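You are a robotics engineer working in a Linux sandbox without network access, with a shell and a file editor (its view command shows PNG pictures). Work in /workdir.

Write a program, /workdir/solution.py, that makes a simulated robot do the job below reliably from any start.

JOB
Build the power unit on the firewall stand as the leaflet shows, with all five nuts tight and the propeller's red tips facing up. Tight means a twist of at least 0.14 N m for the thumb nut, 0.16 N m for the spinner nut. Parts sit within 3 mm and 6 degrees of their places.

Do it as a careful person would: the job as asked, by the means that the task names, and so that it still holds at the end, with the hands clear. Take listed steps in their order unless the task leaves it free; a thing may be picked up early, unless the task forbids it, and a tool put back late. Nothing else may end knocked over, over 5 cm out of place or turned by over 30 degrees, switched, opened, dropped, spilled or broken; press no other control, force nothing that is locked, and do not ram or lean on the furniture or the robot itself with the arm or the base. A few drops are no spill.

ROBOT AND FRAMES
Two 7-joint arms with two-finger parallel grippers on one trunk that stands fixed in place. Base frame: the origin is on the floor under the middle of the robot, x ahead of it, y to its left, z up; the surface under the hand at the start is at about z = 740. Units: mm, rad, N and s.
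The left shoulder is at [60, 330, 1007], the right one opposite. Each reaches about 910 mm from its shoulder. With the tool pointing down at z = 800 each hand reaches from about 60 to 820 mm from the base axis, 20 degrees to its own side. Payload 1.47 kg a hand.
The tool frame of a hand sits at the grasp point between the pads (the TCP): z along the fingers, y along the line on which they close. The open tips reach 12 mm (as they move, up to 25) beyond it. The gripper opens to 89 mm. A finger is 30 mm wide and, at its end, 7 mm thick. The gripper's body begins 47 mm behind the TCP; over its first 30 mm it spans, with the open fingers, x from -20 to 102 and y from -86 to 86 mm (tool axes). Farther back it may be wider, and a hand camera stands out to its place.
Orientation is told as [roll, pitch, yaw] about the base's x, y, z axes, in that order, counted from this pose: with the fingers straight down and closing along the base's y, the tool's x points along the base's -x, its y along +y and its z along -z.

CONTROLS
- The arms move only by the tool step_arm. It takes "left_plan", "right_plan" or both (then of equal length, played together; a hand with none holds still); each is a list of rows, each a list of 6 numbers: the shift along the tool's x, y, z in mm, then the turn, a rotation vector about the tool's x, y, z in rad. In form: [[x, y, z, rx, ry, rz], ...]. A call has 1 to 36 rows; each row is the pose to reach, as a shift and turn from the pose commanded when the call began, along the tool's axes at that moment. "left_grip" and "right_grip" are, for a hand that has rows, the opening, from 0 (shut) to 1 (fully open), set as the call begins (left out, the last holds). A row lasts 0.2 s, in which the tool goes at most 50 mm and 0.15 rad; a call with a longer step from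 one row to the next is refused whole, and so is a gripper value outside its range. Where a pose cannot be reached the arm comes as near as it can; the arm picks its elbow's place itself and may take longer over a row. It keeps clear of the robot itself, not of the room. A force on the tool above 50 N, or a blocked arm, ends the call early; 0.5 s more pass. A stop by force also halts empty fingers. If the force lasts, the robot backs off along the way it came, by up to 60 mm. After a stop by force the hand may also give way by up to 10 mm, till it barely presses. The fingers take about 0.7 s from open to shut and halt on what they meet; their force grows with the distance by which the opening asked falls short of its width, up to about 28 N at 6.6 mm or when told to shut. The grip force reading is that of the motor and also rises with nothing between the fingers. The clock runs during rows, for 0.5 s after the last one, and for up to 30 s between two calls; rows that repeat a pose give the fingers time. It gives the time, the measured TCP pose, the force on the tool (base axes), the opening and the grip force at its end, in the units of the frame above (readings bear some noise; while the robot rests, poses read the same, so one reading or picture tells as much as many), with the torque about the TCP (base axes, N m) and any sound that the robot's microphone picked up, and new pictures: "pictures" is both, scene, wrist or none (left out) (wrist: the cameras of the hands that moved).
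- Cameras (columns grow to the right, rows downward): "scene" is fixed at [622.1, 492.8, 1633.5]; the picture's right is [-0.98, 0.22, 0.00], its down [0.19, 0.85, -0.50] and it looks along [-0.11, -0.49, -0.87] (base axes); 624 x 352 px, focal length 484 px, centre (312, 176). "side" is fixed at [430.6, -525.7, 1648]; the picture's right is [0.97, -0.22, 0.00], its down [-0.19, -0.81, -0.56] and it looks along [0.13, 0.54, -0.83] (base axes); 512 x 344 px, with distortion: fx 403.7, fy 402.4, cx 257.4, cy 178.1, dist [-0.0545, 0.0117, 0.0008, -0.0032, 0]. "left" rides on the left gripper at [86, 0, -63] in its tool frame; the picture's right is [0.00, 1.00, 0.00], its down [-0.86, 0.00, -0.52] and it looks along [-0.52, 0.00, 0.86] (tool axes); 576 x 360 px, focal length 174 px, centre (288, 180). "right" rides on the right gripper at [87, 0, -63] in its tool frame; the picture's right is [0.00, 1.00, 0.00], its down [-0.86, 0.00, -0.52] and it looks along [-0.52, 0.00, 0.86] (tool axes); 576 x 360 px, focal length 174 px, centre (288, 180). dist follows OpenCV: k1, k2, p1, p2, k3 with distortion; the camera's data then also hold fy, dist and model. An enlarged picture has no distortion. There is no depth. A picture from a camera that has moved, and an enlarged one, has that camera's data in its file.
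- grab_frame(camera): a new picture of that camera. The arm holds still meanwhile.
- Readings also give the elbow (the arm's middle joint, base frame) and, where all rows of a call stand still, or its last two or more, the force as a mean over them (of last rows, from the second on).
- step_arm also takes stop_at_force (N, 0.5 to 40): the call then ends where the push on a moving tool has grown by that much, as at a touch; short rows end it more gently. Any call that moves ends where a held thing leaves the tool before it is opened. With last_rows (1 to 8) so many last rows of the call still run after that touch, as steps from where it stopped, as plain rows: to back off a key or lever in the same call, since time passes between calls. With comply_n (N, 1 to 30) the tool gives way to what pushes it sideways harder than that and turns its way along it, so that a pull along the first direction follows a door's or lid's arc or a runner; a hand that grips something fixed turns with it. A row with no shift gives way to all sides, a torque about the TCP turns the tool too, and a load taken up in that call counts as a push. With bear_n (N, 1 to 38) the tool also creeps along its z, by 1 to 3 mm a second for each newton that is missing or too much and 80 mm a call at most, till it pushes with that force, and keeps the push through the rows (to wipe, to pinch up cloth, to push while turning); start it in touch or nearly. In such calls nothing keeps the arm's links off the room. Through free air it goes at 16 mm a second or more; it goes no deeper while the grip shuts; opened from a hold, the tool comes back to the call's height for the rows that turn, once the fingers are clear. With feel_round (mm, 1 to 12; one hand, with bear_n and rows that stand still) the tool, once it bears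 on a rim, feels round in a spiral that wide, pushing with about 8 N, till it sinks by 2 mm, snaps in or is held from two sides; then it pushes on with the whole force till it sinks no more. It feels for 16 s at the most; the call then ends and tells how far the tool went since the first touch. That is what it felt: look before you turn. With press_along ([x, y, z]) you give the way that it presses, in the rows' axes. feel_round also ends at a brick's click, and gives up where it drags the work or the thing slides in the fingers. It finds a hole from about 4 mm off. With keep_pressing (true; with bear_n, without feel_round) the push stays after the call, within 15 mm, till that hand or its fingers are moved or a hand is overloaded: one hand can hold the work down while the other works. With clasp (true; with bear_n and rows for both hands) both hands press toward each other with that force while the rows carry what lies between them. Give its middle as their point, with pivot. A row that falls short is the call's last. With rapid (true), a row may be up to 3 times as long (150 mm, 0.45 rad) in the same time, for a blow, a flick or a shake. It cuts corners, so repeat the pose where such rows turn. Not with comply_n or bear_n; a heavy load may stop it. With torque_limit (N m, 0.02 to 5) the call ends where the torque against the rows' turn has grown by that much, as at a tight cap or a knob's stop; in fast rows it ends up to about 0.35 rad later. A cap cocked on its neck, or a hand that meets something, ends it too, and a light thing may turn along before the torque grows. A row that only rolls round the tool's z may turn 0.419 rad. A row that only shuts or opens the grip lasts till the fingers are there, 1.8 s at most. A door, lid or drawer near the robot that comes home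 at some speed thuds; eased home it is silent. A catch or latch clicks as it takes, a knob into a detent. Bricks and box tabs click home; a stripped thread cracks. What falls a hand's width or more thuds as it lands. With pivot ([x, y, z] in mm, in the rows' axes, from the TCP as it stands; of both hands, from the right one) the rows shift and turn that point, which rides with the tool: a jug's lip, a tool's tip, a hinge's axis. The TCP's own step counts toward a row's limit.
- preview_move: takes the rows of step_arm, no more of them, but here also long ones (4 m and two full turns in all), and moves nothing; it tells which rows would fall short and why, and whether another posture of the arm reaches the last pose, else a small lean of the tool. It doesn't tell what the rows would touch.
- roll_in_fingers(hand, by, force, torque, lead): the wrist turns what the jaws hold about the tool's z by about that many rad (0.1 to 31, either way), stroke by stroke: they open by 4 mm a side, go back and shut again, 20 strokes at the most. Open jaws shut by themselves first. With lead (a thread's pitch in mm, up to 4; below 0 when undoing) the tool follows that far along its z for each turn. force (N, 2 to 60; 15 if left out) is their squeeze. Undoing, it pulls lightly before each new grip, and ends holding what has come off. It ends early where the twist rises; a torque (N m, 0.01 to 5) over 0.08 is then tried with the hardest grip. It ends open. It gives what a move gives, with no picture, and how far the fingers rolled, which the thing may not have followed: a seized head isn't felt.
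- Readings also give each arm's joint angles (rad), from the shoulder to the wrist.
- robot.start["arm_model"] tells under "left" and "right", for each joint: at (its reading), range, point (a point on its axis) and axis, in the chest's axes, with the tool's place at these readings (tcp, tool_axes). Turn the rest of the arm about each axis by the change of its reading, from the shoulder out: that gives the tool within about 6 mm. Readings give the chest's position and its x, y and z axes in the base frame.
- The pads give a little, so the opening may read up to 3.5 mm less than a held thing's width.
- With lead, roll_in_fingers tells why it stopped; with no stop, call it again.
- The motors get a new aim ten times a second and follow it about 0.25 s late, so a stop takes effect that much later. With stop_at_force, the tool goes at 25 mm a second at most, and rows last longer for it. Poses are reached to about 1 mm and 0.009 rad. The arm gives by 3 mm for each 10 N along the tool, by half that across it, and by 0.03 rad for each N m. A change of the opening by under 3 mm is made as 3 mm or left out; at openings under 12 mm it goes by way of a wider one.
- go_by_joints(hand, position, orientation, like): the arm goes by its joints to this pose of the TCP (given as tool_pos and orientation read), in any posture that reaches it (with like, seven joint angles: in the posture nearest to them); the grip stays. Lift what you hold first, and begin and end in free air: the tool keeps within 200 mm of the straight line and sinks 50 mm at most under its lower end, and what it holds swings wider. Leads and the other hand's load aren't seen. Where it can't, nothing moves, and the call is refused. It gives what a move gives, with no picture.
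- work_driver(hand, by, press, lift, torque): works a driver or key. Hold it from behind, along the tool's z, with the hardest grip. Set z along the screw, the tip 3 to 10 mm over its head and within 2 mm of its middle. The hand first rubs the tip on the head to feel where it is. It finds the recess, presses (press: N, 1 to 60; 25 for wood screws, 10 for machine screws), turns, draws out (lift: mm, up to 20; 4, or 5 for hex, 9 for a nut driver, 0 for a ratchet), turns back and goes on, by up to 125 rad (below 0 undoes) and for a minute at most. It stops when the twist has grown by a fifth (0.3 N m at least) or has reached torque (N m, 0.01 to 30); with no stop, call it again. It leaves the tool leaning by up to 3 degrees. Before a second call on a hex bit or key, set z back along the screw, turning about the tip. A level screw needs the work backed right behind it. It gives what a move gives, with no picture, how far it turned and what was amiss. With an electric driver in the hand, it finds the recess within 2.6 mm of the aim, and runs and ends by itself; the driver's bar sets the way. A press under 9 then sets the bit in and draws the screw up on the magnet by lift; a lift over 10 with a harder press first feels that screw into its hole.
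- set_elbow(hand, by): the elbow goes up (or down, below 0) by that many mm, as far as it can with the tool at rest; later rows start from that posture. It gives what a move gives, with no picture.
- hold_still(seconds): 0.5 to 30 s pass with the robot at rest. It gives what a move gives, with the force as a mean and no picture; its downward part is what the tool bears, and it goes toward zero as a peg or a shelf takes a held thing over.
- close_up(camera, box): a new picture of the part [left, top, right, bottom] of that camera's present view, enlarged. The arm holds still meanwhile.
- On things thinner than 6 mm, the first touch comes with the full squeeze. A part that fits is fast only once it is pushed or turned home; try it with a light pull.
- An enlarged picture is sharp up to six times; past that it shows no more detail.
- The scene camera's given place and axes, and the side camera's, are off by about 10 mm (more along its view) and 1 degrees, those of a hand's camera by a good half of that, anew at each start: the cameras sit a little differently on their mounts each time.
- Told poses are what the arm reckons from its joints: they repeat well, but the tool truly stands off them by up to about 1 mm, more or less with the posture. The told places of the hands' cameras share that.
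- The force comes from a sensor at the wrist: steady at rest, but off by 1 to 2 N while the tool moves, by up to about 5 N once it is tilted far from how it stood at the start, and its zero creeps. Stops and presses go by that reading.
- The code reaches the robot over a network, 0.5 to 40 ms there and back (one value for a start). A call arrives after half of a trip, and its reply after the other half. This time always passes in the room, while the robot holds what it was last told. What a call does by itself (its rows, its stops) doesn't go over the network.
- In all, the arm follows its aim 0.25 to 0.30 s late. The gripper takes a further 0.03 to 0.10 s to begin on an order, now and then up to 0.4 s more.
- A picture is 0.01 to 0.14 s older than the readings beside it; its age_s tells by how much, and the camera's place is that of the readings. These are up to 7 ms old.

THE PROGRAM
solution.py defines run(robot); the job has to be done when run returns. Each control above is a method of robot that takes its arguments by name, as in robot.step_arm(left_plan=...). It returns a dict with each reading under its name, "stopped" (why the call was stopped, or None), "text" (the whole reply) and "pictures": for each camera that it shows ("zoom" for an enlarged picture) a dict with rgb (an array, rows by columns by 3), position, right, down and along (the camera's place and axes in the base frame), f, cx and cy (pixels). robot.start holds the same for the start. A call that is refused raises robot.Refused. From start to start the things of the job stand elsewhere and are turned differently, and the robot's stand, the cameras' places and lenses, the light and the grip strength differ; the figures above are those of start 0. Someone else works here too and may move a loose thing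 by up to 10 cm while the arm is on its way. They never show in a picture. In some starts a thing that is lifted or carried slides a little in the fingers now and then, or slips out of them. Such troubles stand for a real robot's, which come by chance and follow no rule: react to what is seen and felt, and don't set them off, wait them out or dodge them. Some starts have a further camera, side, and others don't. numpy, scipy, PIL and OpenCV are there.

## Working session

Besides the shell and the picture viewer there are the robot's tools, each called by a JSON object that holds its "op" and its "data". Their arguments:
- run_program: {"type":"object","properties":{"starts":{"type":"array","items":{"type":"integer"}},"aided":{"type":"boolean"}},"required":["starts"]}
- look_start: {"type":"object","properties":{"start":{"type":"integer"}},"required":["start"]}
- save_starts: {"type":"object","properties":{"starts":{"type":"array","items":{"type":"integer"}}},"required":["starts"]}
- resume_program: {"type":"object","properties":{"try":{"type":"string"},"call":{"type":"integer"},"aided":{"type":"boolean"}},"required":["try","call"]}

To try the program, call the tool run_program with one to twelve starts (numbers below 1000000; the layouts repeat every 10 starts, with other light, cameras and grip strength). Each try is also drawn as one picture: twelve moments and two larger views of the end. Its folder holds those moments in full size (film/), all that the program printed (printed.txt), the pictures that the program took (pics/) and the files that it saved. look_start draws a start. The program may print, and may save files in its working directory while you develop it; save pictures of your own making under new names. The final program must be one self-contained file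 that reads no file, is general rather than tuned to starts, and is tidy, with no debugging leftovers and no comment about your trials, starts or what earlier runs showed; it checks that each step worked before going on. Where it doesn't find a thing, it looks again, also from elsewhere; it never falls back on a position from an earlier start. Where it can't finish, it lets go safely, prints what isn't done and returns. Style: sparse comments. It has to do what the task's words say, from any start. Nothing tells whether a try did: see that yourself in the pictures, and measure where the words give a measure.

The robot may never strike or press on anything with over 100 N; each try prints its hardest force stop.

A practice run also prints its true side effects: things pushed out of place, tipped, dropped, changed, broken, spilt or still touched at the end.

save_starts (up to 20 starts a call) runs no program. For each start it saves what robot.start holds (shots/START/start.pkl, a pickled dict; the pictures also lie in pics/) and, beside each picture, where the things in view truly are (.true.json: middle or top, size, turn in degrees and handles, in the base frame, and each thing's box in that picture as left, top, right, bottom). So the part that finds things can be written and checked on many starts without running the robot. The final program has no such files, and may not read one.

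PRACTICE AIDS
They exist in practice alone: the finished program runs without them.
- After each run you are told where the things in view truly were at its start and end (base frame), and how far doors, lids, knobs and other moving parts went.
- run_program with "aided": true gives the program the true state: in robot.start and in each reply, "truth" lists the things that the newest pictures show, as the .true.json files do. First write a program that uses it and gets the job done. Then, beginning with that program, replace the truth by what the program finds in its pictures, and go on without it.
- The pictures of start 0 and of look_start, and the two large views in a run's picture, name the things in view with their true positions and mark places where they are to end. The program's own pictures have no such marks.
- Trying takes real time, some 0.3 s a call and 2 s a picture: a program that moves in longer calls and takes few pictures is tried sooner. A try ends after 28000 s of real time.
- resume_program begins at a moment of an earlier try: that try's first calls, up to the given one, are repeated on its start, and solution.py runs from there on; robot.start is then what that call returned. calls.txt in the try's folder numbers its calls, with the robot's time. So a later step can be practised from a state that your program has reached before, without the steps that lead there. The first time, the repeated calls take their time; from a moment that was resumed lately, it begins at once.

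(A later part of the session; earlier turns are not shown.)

```bash
cd /workdir; ls runs; tail -n 80 runs/015_start57/log.txt
```

```text
002_start0
003_start4
004_start2
005_start2
005_start6
005_start7
006_start0
007_start0
007_start6
008_start0
008_start6
009_start0
009_start8
010_start20
010_start21
010_start22
010_start23
010_start24
010_start25
010_start26
010_start27
010_start28
010_start29
010_start30
010_start32
011_start40
011_start41
011_start42
011_start43
011_start44
011_start45
011_start46
011_start47
011_start48
011_start49
012_start50
012_start51
012_start52
012_start53
012_start54
012_start55
012_start56
012_start57
012_start58
012_start59
015_start57
[41 1597s] survey 2 of 3 rest91(633,-325,740) boar85(531,-35,740) wash96(502,-128,756) spinL72(523,-248,758)
[91 1635s] survey 3 of 3 rest92(630,-325,740) boar85(529,-36,740) prop65(695,-96,876) wash96(501,-129,756) spinL72(522,-248,758)
[95 1669s] seen propeller right [689.92 -97.13 904.4    3.32   0.2 ] [ 0.1  -0.14 -0.  ] 0.38 ERR [-0.1 -0.4  1. ] t12 y-1
[100 1672s] seen propeller right [689.92 -97.13 904.4    3.32   0.2 ] [ 0.01  0.1  -0.  ] 0.42 ERR [-0.2 -0.2  1. ] t12 y-1
[103 1676s] shut 24.9 21.0 [-0.9  0.2  0.5]
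[109 1681s] held propeller [-0.01  1.08 -0.  ] 0.11 0.36 ERR [ 0.5 -1.1  0. ] t11 y-0
[112 1687s]   down [ 0.58 -0.59] [-0.8 -3.   2.4] 1.02 False
[116 1689s] sits propeller [-0.23 -0.07  0.  ] 1.71 0.5 ERR [-0.4 -1.6  0. ] t0 y-2
[120 1695s] seen washer right [ 507.61 -127.7   781.34    3.32    0.2 ] [-0.16 -0.5   0.  ] 0.95 ERR [-0.3 -1.4  0. ] t0
[123 1699s] shut 25.2 21.1 [-0.5  0.1  0.3]
[128 1705s] held washer [-0.05  0.62 -0.01] 0.29 0.83 ERR [-0.9 -1.2  0.6] t1
[131 1710s]   down [0.34 0.14] [-0.8 -0.3  0.1] 0.03 False
[134 1713s] sits washer [0.39 0.2  0.  ] 0.0 0.89 ERR [-0.4 -1.6  0. ] t0
[138 1717s] seen spinner right [ 527.21 -245.54  766.33   -2.68    0.  ] [ 0.76 -0.95 -0.  ] 0.47 ERR [-0.8 -0.8  0.7] t107
[141 1723s] shut 26.3 21.3 [-0.8 -0.2  0.3]
[148 1733s] set down spinner [402.1  -33.95 766.33   3.84   0.  ] None
[154 1742s] seen spinner left [394.92 -40.09 770.07   0.69  -0.35] [-2.   -1.55 -0.  ] 0.71 ERR [-1.  -2.1  0.8] t107
[157 1746s] shut 26.9 20.8 [-0.1  0.   1.1]
[165 1758s] set down spinner [397.75  52.76 767.62   1.4    1.1 ] None
[171 1768s] seen spinner right [396.85  43.8  769.82   4.36   0.2 ] [1.78 3.23 0.  ] 0.64 ERR [-0.2 -0.4  0. ] t0
[174 1773s] shut 26.0 20.9 [-0.5 -0.1  0.2]
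[178 1778s] held spinner [-1.11  0.13 -0.61] 2.1 0.69 ERR [ 0.4 -1.6  0.5] t0
[180 1782s]   down [ 0.03 -0.33] [-0.3 -0.2  0.2] 8.63 True
[182 1784s] stroke right [689.57 -51.57 928.83   0.07   0.  ] (0.0, 0, 31, np.float64(4.409692087773726))
[191 1802s]   st 2.1 0.21 [ 0.51 -0.25 -0.  ] -0.6 [-0.06 -0.51  0.77] -0.25 
[194 1812s]   st 2.1 0.21 [ 2.6  -1.26 -0.02] 0.3 [ 0.4  -0.69  0.67] -0.28 
[197 1821s]   st 2.1 0.21 [-0.34  0.17  0.  ] -1.1 [ 0.09 -0.39  0.57] -0.26 
[200 1830s]   st 2.1 0.21 [ 0.89 -0.43 -0.  ] -0.6 [ 0.12 -0.3   0.67] -0.24 
[203 1839s]   st 2.1 0.21 [ 1.11 -0.54 -0.  ] 0.3 [ 0.05 -0.37  0.27] -0.22 
[206 1848s]   st 2.1 0.21 [ 0.02 -0.01  0.  ] -1.1 [ 0.16 -0.12  0.67] -0.26 
[209 1858s]   st 2.1 0.21 [ 0.8  -0.39 -0.  ] -0.3 [ 0.36 -0.22  0.27] -0.24 
[212 1867s]   st 2.1 0.21 [ 0.1  -0.05  0.  ] 0.3 [0.19 0.01 0.27] -0.28 
[215 1876s]   st 2.1 0.21 [ 0.79 -0.39 -0.  ] -1.1 [ 0.09 -0.29  0.67] -0.25 
[218 1885s]   st 2.1 0.21 [ 0.59 -0.29  0.  ] -0.6 [ 0.42 -0.16  0.17] -0.23 
[221 1895s]   st 2.1 0.21 [ 0.18 -0.09 -0.  ] 0.3 [-0.23 -0.33  0.17] -0.28 
[224 1904s]   st 2.1 0.21 [ 0.83 -0.4   0.  ] -1.1 [-0.14 -0.33  0.67] -0.26 
[227 1913s]   st 2.1 0.21 [ 0.09 -0.05  0.  ] -0.6 [-0.11 -0.3   0.57] -0.24 
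[230 1923s]   st 2.1 0.21 [ 0.21 -0.1  -0.  ] 0.3 [0.09 0.21 0.47] -0.23 
[233 1932s]   st 2.1 0.21 [-0.04  0.02  0.  ] -1.1 [0.17 0.02 0.47] -0.27 
[236 1941s]   st 2.1 0.21 [-0.61  0.29  0.  ] -0.6 [-0.03  0.01  0.07] -0.24 
[239 1950s]   st 2.1 0.21 [ 0.82 -0.4   0.  ] 0.3 [ 0.22 -0.11  0.97] -0.28 
[242 1960s]   st 2.01 0.21 [-0.12  0.04 -0.  ] -1.1 [-0.04  0.22  0.17] -0.24 stopped in row 16 (right hand): the torque grew by the amount asked; t
[245 1967s]   st 0.49 0.21 [0.22 0.5  0.  ] -1.1 [ 0.36  0.02 -0.23] 0.04 stopped in row 6 (right hand): the torque grew by the amount asked; th
[248 1971s]   st 0.04 0.21 [ 0.  -0.1 -0. ] 0.3 [ 0.16  0.12 -0.23] 0.12 stopped in row 3 (right hand): the torque grew by the amount asked; th
[250 1972s] tight after 6.09 [ 0.68 -0.26 -0.  ] [690.  -51.  918.5] y43
[252 1978s]   st 0.97 0.5 [ 0.28  0.22 -0.  ] 0.3 [ 0.16  0.02 -0.23] 0.0 
[255 1984s]   st 0.97 0.5 [0.21 0.12 0.  ] 0.3 [-0.14  0.42 -0.73] 0.01 
[257 1987s] snug [690.  -51.  918.5] y36 [690. -50. 890.] y2
[290 2018s] undo [0.12 0.1  0.08 0.07 0.05 0.05 0.04 0.01 0.02 0.23 0.3  0.27 0.29 0.28 0.25 0.2  0.21 0.18 0.14 0.12 0.08 0.07 0.05 0.04 0.02 0.02 0.01 0.01] [690.  -51.  918.5] y72
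[292 2021s]   st 0.44 0.21 [0.13 0.35 0.  ] -1.1 [-0.24  0.42 -0.53] 0.1 stopped in row 6 (right hand): the torque grew by the amount asked; th
[295 2026s]   st 0.51 0.21 [0.27 0.59 0.  ] -1.1 [ 0.96 -0.08  0.47] 0.1 stopped in row 6 (right hand): the torque grew by the amount asked; th
[298 2031s]   st 0.06 0.21 [-0.02  1.19  0.01] 0.3 [ 0.06  0.22 -0.53] 0.18 stopped in row 3 (right hand): the torque grew by the amount asked; th
[300 2032s] tight after 0.16 [ 0.68 -0.26 -0.  ] [690.  -51.  918.5] y42
[302 2037s]   st 0.97 0.5 [ 2.37  1.88 -0.01] 0.3 [-0.84 -0.48 -0.03] 0.06 
[305 2043s]   st 0.98 0.5 [2.4  1.4  0.01] 0.3 [-0.64 -0.08  0.27] 0.06 
[307 2046s] again [690.  -51.  918.5] y36 [690. -50. 890.] y2
[308 2047s] PRINT built
[311 2052s] real 4435.79
```

```bash
cd /workdir/dev; wc -l p*.py dbg.py x4.py build.py; cat build.py; cat dbg.py; cat x4.py
```

```text
  274 p1_core.py
  155 p2_hand.py
   63 p3_stand.py
   86 p4_world.py
  250 p5_see.py
  265 p6_cell.py
  300 p7_grip.py
  335 p8_job.py
    5 pano.py
   83 dbg.py
    4 x4.py
   16 build.py
 1836 total
import sys,glob,re
src=''.join(open(f).read() for f in sorted(glob.glob('/workdir/dev/p[0-9]_*.py')))
if sys.argv[1]=='final':
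    src='\n'.join(l for l in src.split('\n') if '#DBG' not in l)
else:
    src+='\n\n_run = run\n'+open('/workdir/dev/dbg.py').read()+'\n\n'+open(sys.argv[1]).read()
    src+='''

def run(robot):
    robot = Spy(robot)
    try: main(robot)
    except Exception: print(_tb.format_exc())
    flush()
'''
compile(src,'solution','exec')
open('/workdir/solution.py','w').write(src); print(len(src.split('\n')),'lines')
import pickle as _pk, time as _tm, traceback as _tb
np.set_printoptions(precision=2, suppress=True, linewidth=170)
NOTES = []
_T0 = _tm.time()
PARTNAMES = ('speed controller', 'standoff', 'outrunner motor', 'round cowl', 'propeller driver', 'wooden propeller', 'propeller washer', 'thumb nut', 'spinner nut')
class Spy:
    def __init__(s, robot):
        s.r = robot; s.start = robot.start; s.Refused = robot.Refused; s.n = 0; s.t = robot.start.get('time_s', 0); s.truth = None; s.calls = []; s.seen = {}
        global SPY; SPY = s
    def __getattr__(s, name):
        def call(**k):
            r = getattr(s.r, name)(**k); s.n += 1; s.t = r.get('time_s', s.t)
            if r.get('truth'):
                s.truth = r['truth']
                for t in things():
                    if t['name'] not in PARTNAMES:
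                        old = s.seen.setdefault(t['name'], [])
                        if not any(np.abs(np.subtract(t['centre'], c)).max() < 2.5 for c in old):
                            if old and min(apart(t['centre'], c) for c in old) < 40: say('MOVED', t['name'], t['centre'], old)
                            old.append(t['centre'])
            if 'sound' in r.get('text', ''): say('SOUND', [l for l in r['text'].split('\n') if 'sound' in l])
            s.calls.append((name, {a: (b if not a.endswith('plan') else (len(b), np.round(b[-1], 3))) for a, b in k.items()}, {a: b for a, b in r.items() if a not in ('pictures', 'truth')}))
            return r
        return call
def note(tag, view, **k):
    NOTES.append(dict(tag=tag, n=SPY.n, png=cv2.imencode('.png', view.rgb)[1], f=view.f, gains=view.gains, cx=view.centre[0] + .5, cy=view.centre[1] + .5, position=view.told_eye,
                      right=view.told_axes[:, 0], down=view.told_axes[:, 1], along=view.told_axes[:, 2],
                      mount=np.r_[view.told_axes.T @ (view.eye - view.told_eye), rotvec(view.told_axes.T @ view.axes)], **k))
LOG = []
def log(*a):
    LOG.append(f'[{SPY.n} {SPY.t:.0f}s] ' + ' '.join(str(round(float(x), 2) if isinstance(x, (float, np.floating)) else x) for x in a))
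    if QUIET == 0: __builtins_print(LOG[-1])
say = log
QUIET = 1
__builtins_print = print
def print(*a):
    log('PRINT', *a); __builtins_print(f'[{SPY.n}]', *a)
def flush():
    say('real', _tm.time() - _T0)
    _pk.dump(NOTES, open('notes.pkl', 'wb')); _pk.dump(SPY.calls, open('calls.pkl', 'wb')); open('log.txt', 'w').write('\n'.join(LOG) + '\n')
def things():
    T = SPY.truth or []
    return T['things'] if isinstance(T, dict) else T
def true_near(part):
    T = [q for q in true_parts(things()) if q.kind == part.kind]
    return min(T, key=lambda q: np.linalg.norm(q.middle - part.middle)) if T else None
def true_error(part):
    q = true_near(part)
    return '' if q is None else f'ERR {np.round(part.middle - q.middle, 1)} t{q.true_tilt}' + (f' y{np.degrees(wrap(part.yaw - q.yaw, SYMMETRY[part.kind])):.0f}' if part.kind in SYMMETRY else '')
def true_pose(part):
    q = true_near(part)
    return '' if q is None else f'{q.middle} y{np.degrees(q.yaw):.0f}'
def report_survey(job, wanted):
    say('survey', len(job.parts), 'of', len(wanted), ' '.join(f'{p.kind[:4]}{"L" * int(p.lying)}{p.score * 100:.0f}({p.middle[0]:.0f},{p.middle[1]:.0f},{p.foot[2]:.0f})' for p in job.holders + job.parts))
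def true_parts(things):
    K = {'speed controller': 'controller', 'standoff': 'standoff', 'outrunner motor': 'motor', 'round cowl': 'cowl', 'propeller driver': 'driver', 'wooden propeller': 'propeller',
         'propeller washer': 'washer', 'thumb nut': 'nut', 'spinner nut': 'spinner', 'peg board': 'board'}
    out = []
    for t in things:
        k = K.get(t['name'])
        if k is None or any(p.kind == k and apart(p.middle, t['centre']) < 3 for p in out): continue
        lying = t['tilt'] > 45
        yaw = np.radians(t['yaw'] + {'propeller': 90, 'board': 90, 'controller': -90}.get(k, 0))
        p = Part(k, at_height(t['centre'], t['foot_top_z'][0]), yaw, np.radians(t['tilt']) * lying); out.append(p); p.true_tilt = t['tilt']
        if lying or t['tilt'] > 1: p.foot = np.array(t['centre']) - p.axes[:, 2] * p.height / 2
    return out
UNDO = True
def note_tight(job, hand, turns, axis):
    nut = job.built[-1]
    hand.look(nut.middle, 50); say("tight after", turns, axis - nut.foot, true_pose(nut))
def probe(job, hand, sweep, axis, seat):
    nut = job.built[-1]
    note("nut", hand.look(nut.middle, 50)); say("snug", true_pose(nut), true_pose(Part('propeller', nut.foot)) if nut.kind == 'spinner' else '')
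    if not UNDO: return
    P = [lifted(p, axis) for p in sweep[:15]]
    hand.play(P[2::2] + P[-1:], loaded=True); hand.play(P[-1:] * 2, loaded=True); zero = hand.reading("ft_torque")[2]
    hand.grip(0.0); T = []
    fine = [q for a, b in zip(P[::-1], P[-2::-1]) for q in ((a + b) / 2, b)]
    for q in fine:
        hand.play([q] * 2, loaded=True); T.append(zero - hand.reading("ft_torque")[2])
    job.unclasp(hand); hand.look(nut.middle, 50); say("undo", np.array(T), true_pose(nut))
    job.tighten(hand, sweep, axis, seat.tight)
    hand.look(nut.middle, 50); say("again", true_pose(nut), true_pose(Part('propeller', nut.foot)) if nut.kind == 'spinner' else '')
def main(robot):
    global ATTEMPTS
    ATTEMPTS = 4
    _run(robot)
```

```bash
cd /workdir/dev; cat p1_core.py p2_hand.py p3_stand.py
```

```text
"""Builds the power unit on the firewall stand. Lengths in mm, angles in rad, base frame."""
import contextlib
import itertools

import cv2
import numpy as np
from scipy.spatial.transform import Rotation

TABLE = 740.0
UP = np.array([0.0, 0.0, 1.0])
STRAIGHT_DOWN = np.diag([-1.0, 1.0, -1.0])

# Heights on the stand.
PLATE_Z, LIP_Z, WALL_Z, STUD_Z, MOTOR_Z, NUT_Z = 752.0, 788.0, 796.0, 836.0, 821.0, 824.0
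DRIVER_Z, COWL_TOP_Z, PROP_Z, WASHER_Z, SPINNER_Z, SHAFT_Z = 874.0, 876.0, 884.0, 896.0, 900.0, 914.0
STUD_CIRCLE = 60.0


class Failed(Exception):
    """A step did not work out."""


# ---------------------------------------------------------------- geometry

def rot(vector):
    return Rotation.from_rotvec(vector).as_matrix()


def rotvec(matrix):
    return Rotation.from_matrix(matrix).as_rotvec()


def rot_z(angle):
    c, s = np.cos(angle), np.sin(angle)
    return np.array([[c, -s, 0.0], [s, c, 0.0], [0.0, 0.0, 1.0]])


def rot_y(angle):
    c, s = np.cos(angle), np.sin(angle)
    return np.array([[c, 0.0, s], [0.0, 1.0, 0.0], [-s, 0.0, c]])


def tool_axes(yaw, lean):
    """Fingers down, closing line level; a positive lean raises the camera's side."""
    return rot_z(yaw) @ rot_y(lean) @ STRAIGHT_DOWN


def wrap(angle, period=2 * np.pi):
    return (angle + period / 2) % period - period / 2


def heading(angle):
    return np.array([np.cos(angle), np.sin(angle), 0.0])


def bearing(vector):
    return np.arctan2(vector[1], vector[0])


def unit(vector):
    return vector / np.linalg.norm(vector, axis=-1, keepdims=True)


def at_height(point, z):
    return np.array([point[0], point[1], z], float)


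def apart(a, b):
    return np.hypot(a[0] - b[0], a[1] - b[1])


def lifted(pose, by):
    return pose + np.r_[by, 0, 0]


def square_grid(half, step):
    ticks = np.arange(-half, half + step / 2, step)
    return np.stack(np.broadcast_arrays(ticks[:, None], ticks, 0.0), axis=-1)


def level_grid(half, step):
    return square_grid(half, step).reshape(-1, 3)


# ---------------------------------------------------------------- pictures and edge fitting

MAT = np.array([85.0, 100.0, 86.0])
PAINTS = {  # tints, less that of the mat
    "mat": (0.0, 0.0), "grey": (0.15, 0.1), "slate": (0.04, 0.22), "blue": (-0.05, 0.45), "red": (1.2, 0.0),
    "pale": (0.27, -0.15), "brown": (0.48, -0.24), "blade": (0.36, -0.36), "brass": (0.36, -0.75),
    "yellow": (0.4, -1.6)}
METALS = {"steel": ["grey"], "chrome": ["grey", "pale"]}


def tint(colours):
    """Log ratios of red and of blue to green."""
    logs = np.log(colours + 6.0)
    return logs[..., ::2] - logs[..., 1:2]


class View:
    """A picture, with gains that give the mat its usual colour, and its camera.

    mount is the camera's shift and turn from where it is told to be.
    """

    def __init__(self, picture, mount, gains=None):
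        self.rgb = np.asarray(picture["rgb"])
        self.image = cv2.GaussianBlur(self.rgb.astype(np.float32), (0, 0), 0.8)
        self.size = np.array(self.rgb.shape[1::-1])
        self.f = picture["f"]
        self.centre = np.array([picture["cx"], picture["cy"]]) - 0.5
        self.told_eye = np.array(picture["position"], float)
        axes = np.column_stack([picture[k] for k in ("right", "down", "along")])
        self.told_axes = Rotation.from_matrix(axes).as_matrix()
        self.remount(mount)
        self.gains = MAT / self.mat_colour() if gains is None else gains
        self.image *= self.gains
        self.labels, self.masks = None, {}

    def mat_colour(self):
        points = level_grid(300, 4) + [560, 0, TABLE]
        colours = self.colours(points[self.inside(self.project(points))])
        colours = colours[colours[:, 1] > 0.45 * np.median(colours[:, 1])]
        tints = tint(colours)
        rough = np.median(tints[tints[:, 0] < np.percentile(tints[:, 0], 25)], axis=0)
        return np.median(colours[np.linalg.norm(tints - rough, axis=1) < 0.08], axis=0)

    def paint(self, name):
        """Where the picture has one of the PAINTS or the light shade of one of the METALS."""
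        if self.labels is None:
            tints, paints = tint(self.image) - tint(MAT), np.array(list(PAINTS.values()))
            self.labels = np.argmax(tints @ paints.T - np.sum(paints ** 2, axis=1) / 2, axis=2)
        if name not in self.masks:
            mask = np.isin(self.labels, [list(PAINTS).index(paint) for paint in METALS.get(name, [name])])
            if name in METALS:
                mask &= self.image[..., 1] > 42
            if name in ("steel", "chrome", "brass", "pale"):
                mask |= self.image[..., 1] > 238 * self.gains[1]  # glare
            self.masks[name] = mask.astype(np.float32)
        return self.masks[name]

    def remount(self, mount):
        self.eye = self.told_eye + self.told_axes @ mount[:3]
        self.axes = self.told_axes @ rot(mount[3:6])

    def project(self, points):
        q = (np.asarray(points, float) - self.eye) @ self.axes
        return self.centre + self.f * q[..., :2] / np.maximum(q[..., 2:], 1.0)

    def on_level(self, pixels, z):
        pixels = (np.asarray(pixels, float) - self.centre) / self.f
        ray = np.concatenate([pixels, np.ones_like(pixels[..., :1])], -1) @ self.axes.T
        return self.eye + ray * (z - self.eye[2]) / ray[..., 2:]

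    def scale(self, point):
        return self.f / max((point - self.eye) @ self.axes[:, 2], 1.0)

    def inside(self, pixels, margin=4):
        return np.all((pixels > margin) & (pixels < self.size - 1 - margin), axis=-1)

    def sample(self, pixels, paint=None):
        """The colours at pixels, or how much of a paint is there."""
        image = self.image if paint is None else self.paint(paint)
        grid = np.asarray(pixels, np.float32)
        flat = grid.reshape(1, -1, 2) if grid.ndim < 3 else grid
        values = cv2.remap(image, flat[..., 0], flat[..., 1], cv2.INTER_LINEAR, borderMode=cv2.BORDER_REPLICATE)
        return values.reshape(grid.shape[:-1] + image.shape[2:])

    def colours(self, points):
        return self.sample(self.project(points))

    def blobs(self, paint, radius, centre, half):
        """The points of the level through centre where a paint makes a blob of about that radius, best first."""
        step = radius / 6
        points = square_grid(half, step) + centre
        pixels = self.project(points)
        mask = self.sample(pixels, paint) * self.inside(pixels, 1)
        score = spread_over(mask, disc(6)) - 0.7 * spread_over(mask, disc(11) - disc(8))
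        peak = (score > 0.25) & (score == cv2.dilate(score, np.ones((13, 13))))
        return points[peak][np.argsort(-score[peak])]


def disc(radius):
    ticks = np.arange(-12, 13)
    return np.clip(radius + 0.5 - np.hypot(ticks[:, None], ticks), 0, 1).astype(np.float32)


def spread_over(image, kernel):
    return cv2.filter2D(image.astype(np.float32), -1, kernel / kernel.sum(), borderType=cv2.BORDER_CONSTANT)


def arc(centre, radius, count, middle=0.0, half=np.pi):
    """Outline samples as rows of point and tangent; the inside lies left of the tangent."""
    a = middle + half * (2 * (np.arange(count) + 0.5) / count - 1)
    c, s = np.cos(a), np.sin(a)
    return np.column_stack([centre + radius * np.column_stack([c, s, 0 * a]), -s, c, 0 * a])


def line(start, end, count):
    start, end = np.asarray(start, float), np.asarray(end, float)
    t = (np.arange(count)[:, None] + 0.5) / count
    return np.hstack([start + t * (end - start), np.tile(unit(end - start), (count, 1))])


def flipped(outline):
    return outline * [1, 1, 1, -1, -1, -1]


def placed(outline, origin, axes):
    return np.hstack([outline[:, :3] @ axes.T + origin, outline[:, 3:] @ axes.T])


def outline_pixels(view, outline):
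    """Where an outline lies in a picture: pixels, tangents and outward normals."""
    pixels = view.project(outline[:, :3])
    along = view.project(outline[:, :3] + 0.1 * outline[:, 3:]) - pixels
    along /= np.linalg.norm(along, axis=1, keepdims=True) + 1e-9
    return pixels, along, np.column_stack([-along[:, 1], along[:, 0]])


def find_edges(view, outline, reach, contrast=None):
    """The edge next to each sample. contrast: colour weights that grow from outside to inside."""
    pixels, along, normal = outline_pixels(view, outline)
    steps = np.arange(-reach - 1, reach + 1.01, 0.5)
    grid = pixels[:, None] + normal[:, None] * steps[:, None]
    profile = sum(view.sample(grid + k * along[:, None]) for k in (-1.5, 0.0, 1.5)) / 3
    slope = profile[:, :-2] - profile[:, 2:]
    slope = np.linalg.norm(slope, axis=2) if contrast is None else np.maximum(slope @ contrast, 0)
    middle, steps = slope[:, 1:-1], steps[2:-2]
    peak = (middle >= slope[:, 2:]) & (middle > slope[:, :-2])
    best = np.argmax(peak * np.sqrt(middle) * np.exp(-0.5 * (steps / reach) ** 2), axis=1)
    rows = np.arange(len(pixels))
    a, b, c = (slope[rows, best + k] for k in range(3))
    offset = steps[best] + 0.5 * np.clip(0.5 * (a - c) / (a - 2 * b + c - 1e-9), -1, 1)
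    good = peak[rows, best] & (b > 2.5) & view.inside(pixels)
    return pixels + normal * offset[:, None], normal, good * np.minimum(b / 8, 1.0)


def fit_outline(views, model, start, spread, reaches, contrast=None, tolerance=0.9):
    """Fits model(parameters, view) to the pictures' edges; spread is how far each parameter may be off.

    Gives the parameters and the share of the samples in view that lie on an edge.
    """
    start, spread = np.array(start, float), np.array(spread, float)
    x = np.zeros(len(start))
    for reach in reaches:
        edges = [find_edges(v, model(start + x * spread, v), reach, contrast) for v in views]
        found, normal, trust = (np.concatenate(part) for part in zip(*edges))

        def misfit(x):
            pixels = [v.project(model(start + x * spread, v)[:, :3]) for v in views]
            return np.sum((np.concatenate(pixels) - found) * normal, axis=1)

        miss = misfit(x)
        slopes = np.column_stack([(misfit(x + 0.01 * e) - miss) / 0.01 for e in np.eye(len(x))])
        step = np.zeros(len(x))
        for width in reach * np.array([1.0, 0.6, 0.4, 0.25, 0.25, 0.25]):
            weight = trust / (1 + ((miss + slopes @ step) / width) ** 2) ** 2
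            weighted = slopes.T * weight
            step = np.linalg.solve(weighted @ slopes + np.eye(len(x)), -weighted @ miss - x)
        x = x + step
    on_edge = (np.abs(misfit(x)) < tolerance) & (trust > 0)
    in_view = sum(v.inside(v.project(model(start + x * spread, v)[:, :3])).sum() for v in views)
    return start + x * spread, on_edge.sum() / max(in_view, 1)


def edge_scores(view, outline, shifts, gap, contrast=None):
    """How well an outline lies on edges at each of the shifts."""
    _, _, normal = outline_pixels(view, outline)
    pixels = view.project(outline[None, :, :3] + shifts[:, None])
    step = view.sample(pixels - gap * normal) - view.sample(pixels + gap * normal)
    step = np.linalg.norm(step, axis=2) if contrast is None else np.maximum(step @ contrast, 0)
    return np.mean(step / (step + 15.0) * view.inside(pixels, 1), axis=1)


# ---------------------------------------------------------------- the hands

FULL_OPEN = 89.0


def tip_depth(opening):
    """How far the fingertips stand out beyond the TCP."""
    return np.sqrt(55.0 ** 2 - (opening / 2 - 9.0) ** 2) - 30.0


class Arm:
    """The kinematics of one arm."""

    def __init__(self, start, name):
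        model, chest = start["arm_model"][name], np.array(start["chest position"])
        self.side = 1 if name == "left" else -1
        self.home, self.limits = np.array(model["at"]), np.array(model["range"]).T
        self.pivots, self.ways = np.array(model["point"]) + chest, unit(np.array(model["axis"]))
        self.tool = np.array(model["tcp"]) + chest, np.array(model["tool_axes"]).T
        self.shoulder = self.pivots[0]
        self.parking = self.shoulder + [330, 60 * self.side, 20]

    def frames(self, joints):
        """The TCP, the tool's axes, and a point on each joint's axis with its direction."""
        axes, origin, pivots, ways = np.eye(3), np.zeros(3), [], []
        for pivot, way, turn in zip(self.pivots, self.ways, rot(self.ways * (joints - self.home)[:, None])):
            pivots.append(axes @ pivot + origin)
            ways.append(axes @ way)
            axes = axes @ turn
            origin = pivots[-1] - axes @ pivot
        return axes @ self.tool[0] + origin, axes @ self.tool[1], np.array(pivots), np.array(ways)

    def outward(self, point):
        """The yaw at which the camera is on the far side of point and the wrist's roll is centred."""
        return bearing(point - self.shoulder) + self.side * np.pi

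    def solve(self, pose, joints=None):
        """The joints for a pose, nearest to those given or else with the elbow up; None if out of reach."""
        goal, free = tool_axes(*pose[3:]), np.ones(7)
        if np.linalg.norm(pose[:3] - 246.7 * goal[:, 2] - self.shoulder) > 722:
            return None
        if joints is None:
            free[2] = 0.0
            turn = wrap(pose[3] - self.outward(pose[:3]))
            joints = np.array([-self.side * bearing(pose[:3] - self.shoulder), 0.1, 0, 1.7, 0, 1.2, self.side * turn])
        for _ in range(20):
            tcp, axes, pivots, ways = self.frames(joints)
            error = np.r_[(pose[:3] - tcp) / 300, rotvec(goal @ axes.T)]
            if np.abs(error).max() < 1e-3:
                return joints
            slopes = np.vstack([np.cross(ways, tcp - pivots).T / 300, ways.T]) * free
            step = slopes.T @ np.linalg.solve(slopes @ slopes.T + 1e-4 * np.eye(6), error)
            joints = np.clip(joints + step * min(1.0, 0.35 / np.abs(step).max()), *self.limits)
        return None

    def slack(self, joints, wrist):
        """How far the arm is from being stretched, straight at the wrist or at a joint's end, roughly in mm."""
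        ends = min((joints - self.limits[0]).min(), (self.limits[1] - joints).min(), joints[5] - 0.08)
        return min(646.0 - np.linalg.norm(wrist - self.shoulder), 150 * (ends - 0.05))


class Hand(Arm):
    """An arm with its gripper and camera. A pose is x, y, z, yaw and lean."""

    def __init__(self, robot, name):
        super().__init__(robot.start, name)
        self.robot, self.name = robot, name
        self.mount, self.stand = np.zeros(6), None
        self.read(robot.start)
        self.lens = View(robot.start["pictures"][name], self.mount)
        self.lens_place = self.axes.T @ (self.lens.told_eye - self.tcp)
        self.lens_axes = self.axes.T @ self.lens.told_axes

    def read(self, reply):
        self.reply, self.stopped = reply, reply["stopped"]
        self.tcp = np.array(self.reading("tool_pos"), float)
        self.axes = Rotation.from_euler("xyz", self.reading("orientation")).as_matrix() @ STRAIGHT_DOWN
        lean = np.arctan2(self.axes[2, 0], -self.axes[2, 2])
        self.pose = np.r_[self.tcp, bearing(self.axes[:, 1]) - np.pi / 2, lean]
        self.aim = self.tcp, self.axes
        self.joints = np.array(self.reading("joint angles"))
        self.opening = self.reading("opening")
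        self.force = np.array(self.reading("force"), float)

    def reading(self, what):
        return self.reply[f"{self.name}_{what}"]

    def play(self, poses, opening=None, loaded=False, **options):
        """Rows count from the measured pose, which evens out the arm's errors, but under load from its last aim."""
        tcp, axes = self.aim if loaded else (self.tcp, self.axes)
        options[self.name + "_plan"] = [
            np.r_[axes.T @ (pose[:3] - tcp), rotvec(axes.T @ tool_axes(*pose[3:]))].tolist() for pose in poses]
        if opening is not None:
            options[self.name + "_grip"] = float(np.clip(opening / FULL_OPEN, 0, 1))
        self.read(self.robot.step_arm(**options))
        if not self.stopped:
            self.aim = poses[-1][:3], tool_axes(*poses[-1][3:])

    def move(self, goal, opening=None, pace=42.0, **options):
        """Goes along a straight line, pace mm a row, with yaw and lean changing evenly."""
        way = goal - self.pose
        way[3] = wrap(way[3])
        count = int(np.ceil(max(np.linalg.norm(way[:3]) / pace, np.linalg.norm(way[3:]) / 0.135, 1)))
        poses = [self.pose + way * (i + 1) / count for i in range(count)]
        for first in range(0, count, 35):
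            rows = poses[first:first + 35]
            self.play(rows + rows[-1:], opening, **options)
            if self.stopped:
                break

    def shift(self, by, opening=None, **options):
        self.move(self.pose + np.r_[by, 0, 0], opening, **options)

    def grip(self, opening):
        aim = self.aim
        self.play([self.pose], opening)
        self.aim = aim

    def swing(self, joints, splits=2):
        """Goes by the joints; in halves where the whole way is refused."""
        tcp, axes, _, _ = self.frames(joints)
        angles = Rotation.from_matrix(axes @ STRAIGHT_DOWN).as_euler("xyz")
        try:
            self.read(self.robot.go_by_joints(hand=self.name, position=tcp.tolist(), orientation=angles.tolist(),
                                              like=joints.tolist()))
        except self.robot.Refused:
            say("refused", self.joints, joints)  #DBG
            if not splits:
                raise
            self.swing((self.joints + joints) / 2, splits - 1)
            if not self.stopped:
                self.swing(joints, splits - 1)

    def look(self, point=None, width=None):
        """A picture from the hand's camera, enlarged so that its height spans width around point."""
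        if point is None:
            return View(self.robot.grab_frame(camera=self.name)["pictures"][self.name], self.mount, self.lens.gains)
        lens = self.lens
        lens.told_eye = self.tcp + self.axes @ self.lens_place
        lens.told_axes = self.axes @ self.lens_axes
        lens.remount(self.mount)
        half = lens.size / 2 / np.clip(lens.size[1] / (width * lens.scale(point)), 1.02, 6.0)
        middle = np.clip(lens.project(point), half, lens.size - half)
        box = [float(x) for x in np.r_[middle - half, middle + half]]
        return View(self.robot.close_up(camera=self.name, box=box)["pictures"]["zoom"], self.mount, self.lens.gains)

    def panorama(self):
        """The view ahead of the fingers, put together from four enlarged pictures."""
        width, height = self.lens.size / 3
        tiles = [[self.robot.close_up(camera=self.name, box=[x * width, y * height, (x + 1) * width, (y + 1) * height])
                  ["pictures"]["zoom"] for x in (0.5, 1.5)] for y in (0, 1)]
        rgb = np.vstack([np.hstack([tile["rgb"] for tile in row]) for row in tiles])
        return View(dict(tiles[0][0], rgb=rgb), self.mount, self.lens.gains)


# ---------------------------------------------------------------- seeing the stand

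BRIGHTER = np.array([0.7, 0.7, 0.1])


def stand_outline(pose, view, bare=True):
    """The firewall's two rims and, while it is bare, its brackets. pose: x, y, lift, yaw."""
    axes = rot_z(pose[3])
    eye = (view.eye - pose[:3]) @ axes
    lip = arc(LIP_Z * UP, 81.0, 120)
    lip[:, 2] -= 6.0 * (lip[:, :2] @ eye[:2] > 81.0 ** 2)
    parts = [lip, arc(WALL_Z * UP, 72.0, 90)]
    corners = np.array([[17.5, 12], [17.5, 31.5], [-17.5, 31.5], [-17.5, 12], [-14.5, 12],
                        [-14.5, 28.5], [14.5, 28.5], [14.5, 12], [17.5, 12]])
    for sign in (1, -1) * bare:
        for a, b in zip(sign * corners[:-1], sign * corners[1:]):
            facing = (b[1] - a[1]) * (eye[0] - a[0]) > (b[0] - a[0]) * (eye[1] - a[1])
            z = WALL_Z + (0.0 if facing else 5.0)
            parts.append(flipped(line([*a, z], [*b, z], int(apart(a, b) / 2))))
    return placed(np.vstack(parts), pose[:3], axes)


def spot_stand(view, near, within):
    """The pose of the bare stand, from the pale disc and the brackets on it, or None."""
    lifts = np.outer(np.linspace(-1, 1, 11), [0, 0, 15, 0])
    turns = np.outer(np.linspace(-1, 1, 31), [0, 0, 0, 0.8])
    for centre in view.blobs("pale", 78, at_height(near, LIP_Z + 3), within + 130)[:2]:
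        pose, scale = np.r_[centre[:2], 0, 0], view.scale(centre)
        for half, step, changes in ((24, 2.4, lifts), (4, 1.0, turns), (4, 1.0, lifts / 3)):
            shifts = level_grid(half, step)
            scores = np.array([edge_scores(view, stand_outline(pose + change, view), shifts, max(1.5, step * scale),
                                           BRIGHTER) for change in changes])
            change, shift = np.unravel_index(np.argmax(scores), scores.shape)
            pose = pose + changes[change] + np.r_[shifts[shift], 0]
        pose, share = fit_outline([view], stand_outline, pose, [5, 5, 8, 0.05], (3, 3, 2.5, 2, 2), BRIGHTER)
        if share > 0.5:
            return pose
    return None


def calibrate(views, poses):
    """The camera's mount and the stand's pose that explain several pictures at once."""
    outlines = [stand_outline(pose, view) for view, pose in zip(views, poses)]
    pixels = [view.project(outline[::9, :3]) for view, outline in zip(views, outlines)]
    spread = np.array([6, 6, 6, 0.012, 0.012, 0.012, 30, 30, 0.2, 0.1])

    def model(x, view):
        view.remount(x[:6])
        return stand_outline(x[6:], view)

    def misfit(x):
        return np.concatenate([(v.project(model(x, v)[::9, :3]) - p).ravel() for v, p in zip(views, pixels)])

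    x = np.r_[np.zeros(6), np.median(poses, axis=0) * [1, 1, 0, 1]]
    for _ in range(3):
        miss = misfit(x)
        slopes = np.column_stack([(misfit(x + 0.01 * spread * e) - miss) / 0.01 for e in np.eye(10)])
        x = x - spread * np.linalg.solve(slopes.T @ slopes + 25 * np.eye(10), slopes.T @ miss)
    x[8] = 0.0
    x, share = fit_outline(views, model, x, spread * np.r_[np.ones(8), 0.01, 1], (4, 3, 2, 2), BRIGHTER)
    return x[:6], x[6:], share
```

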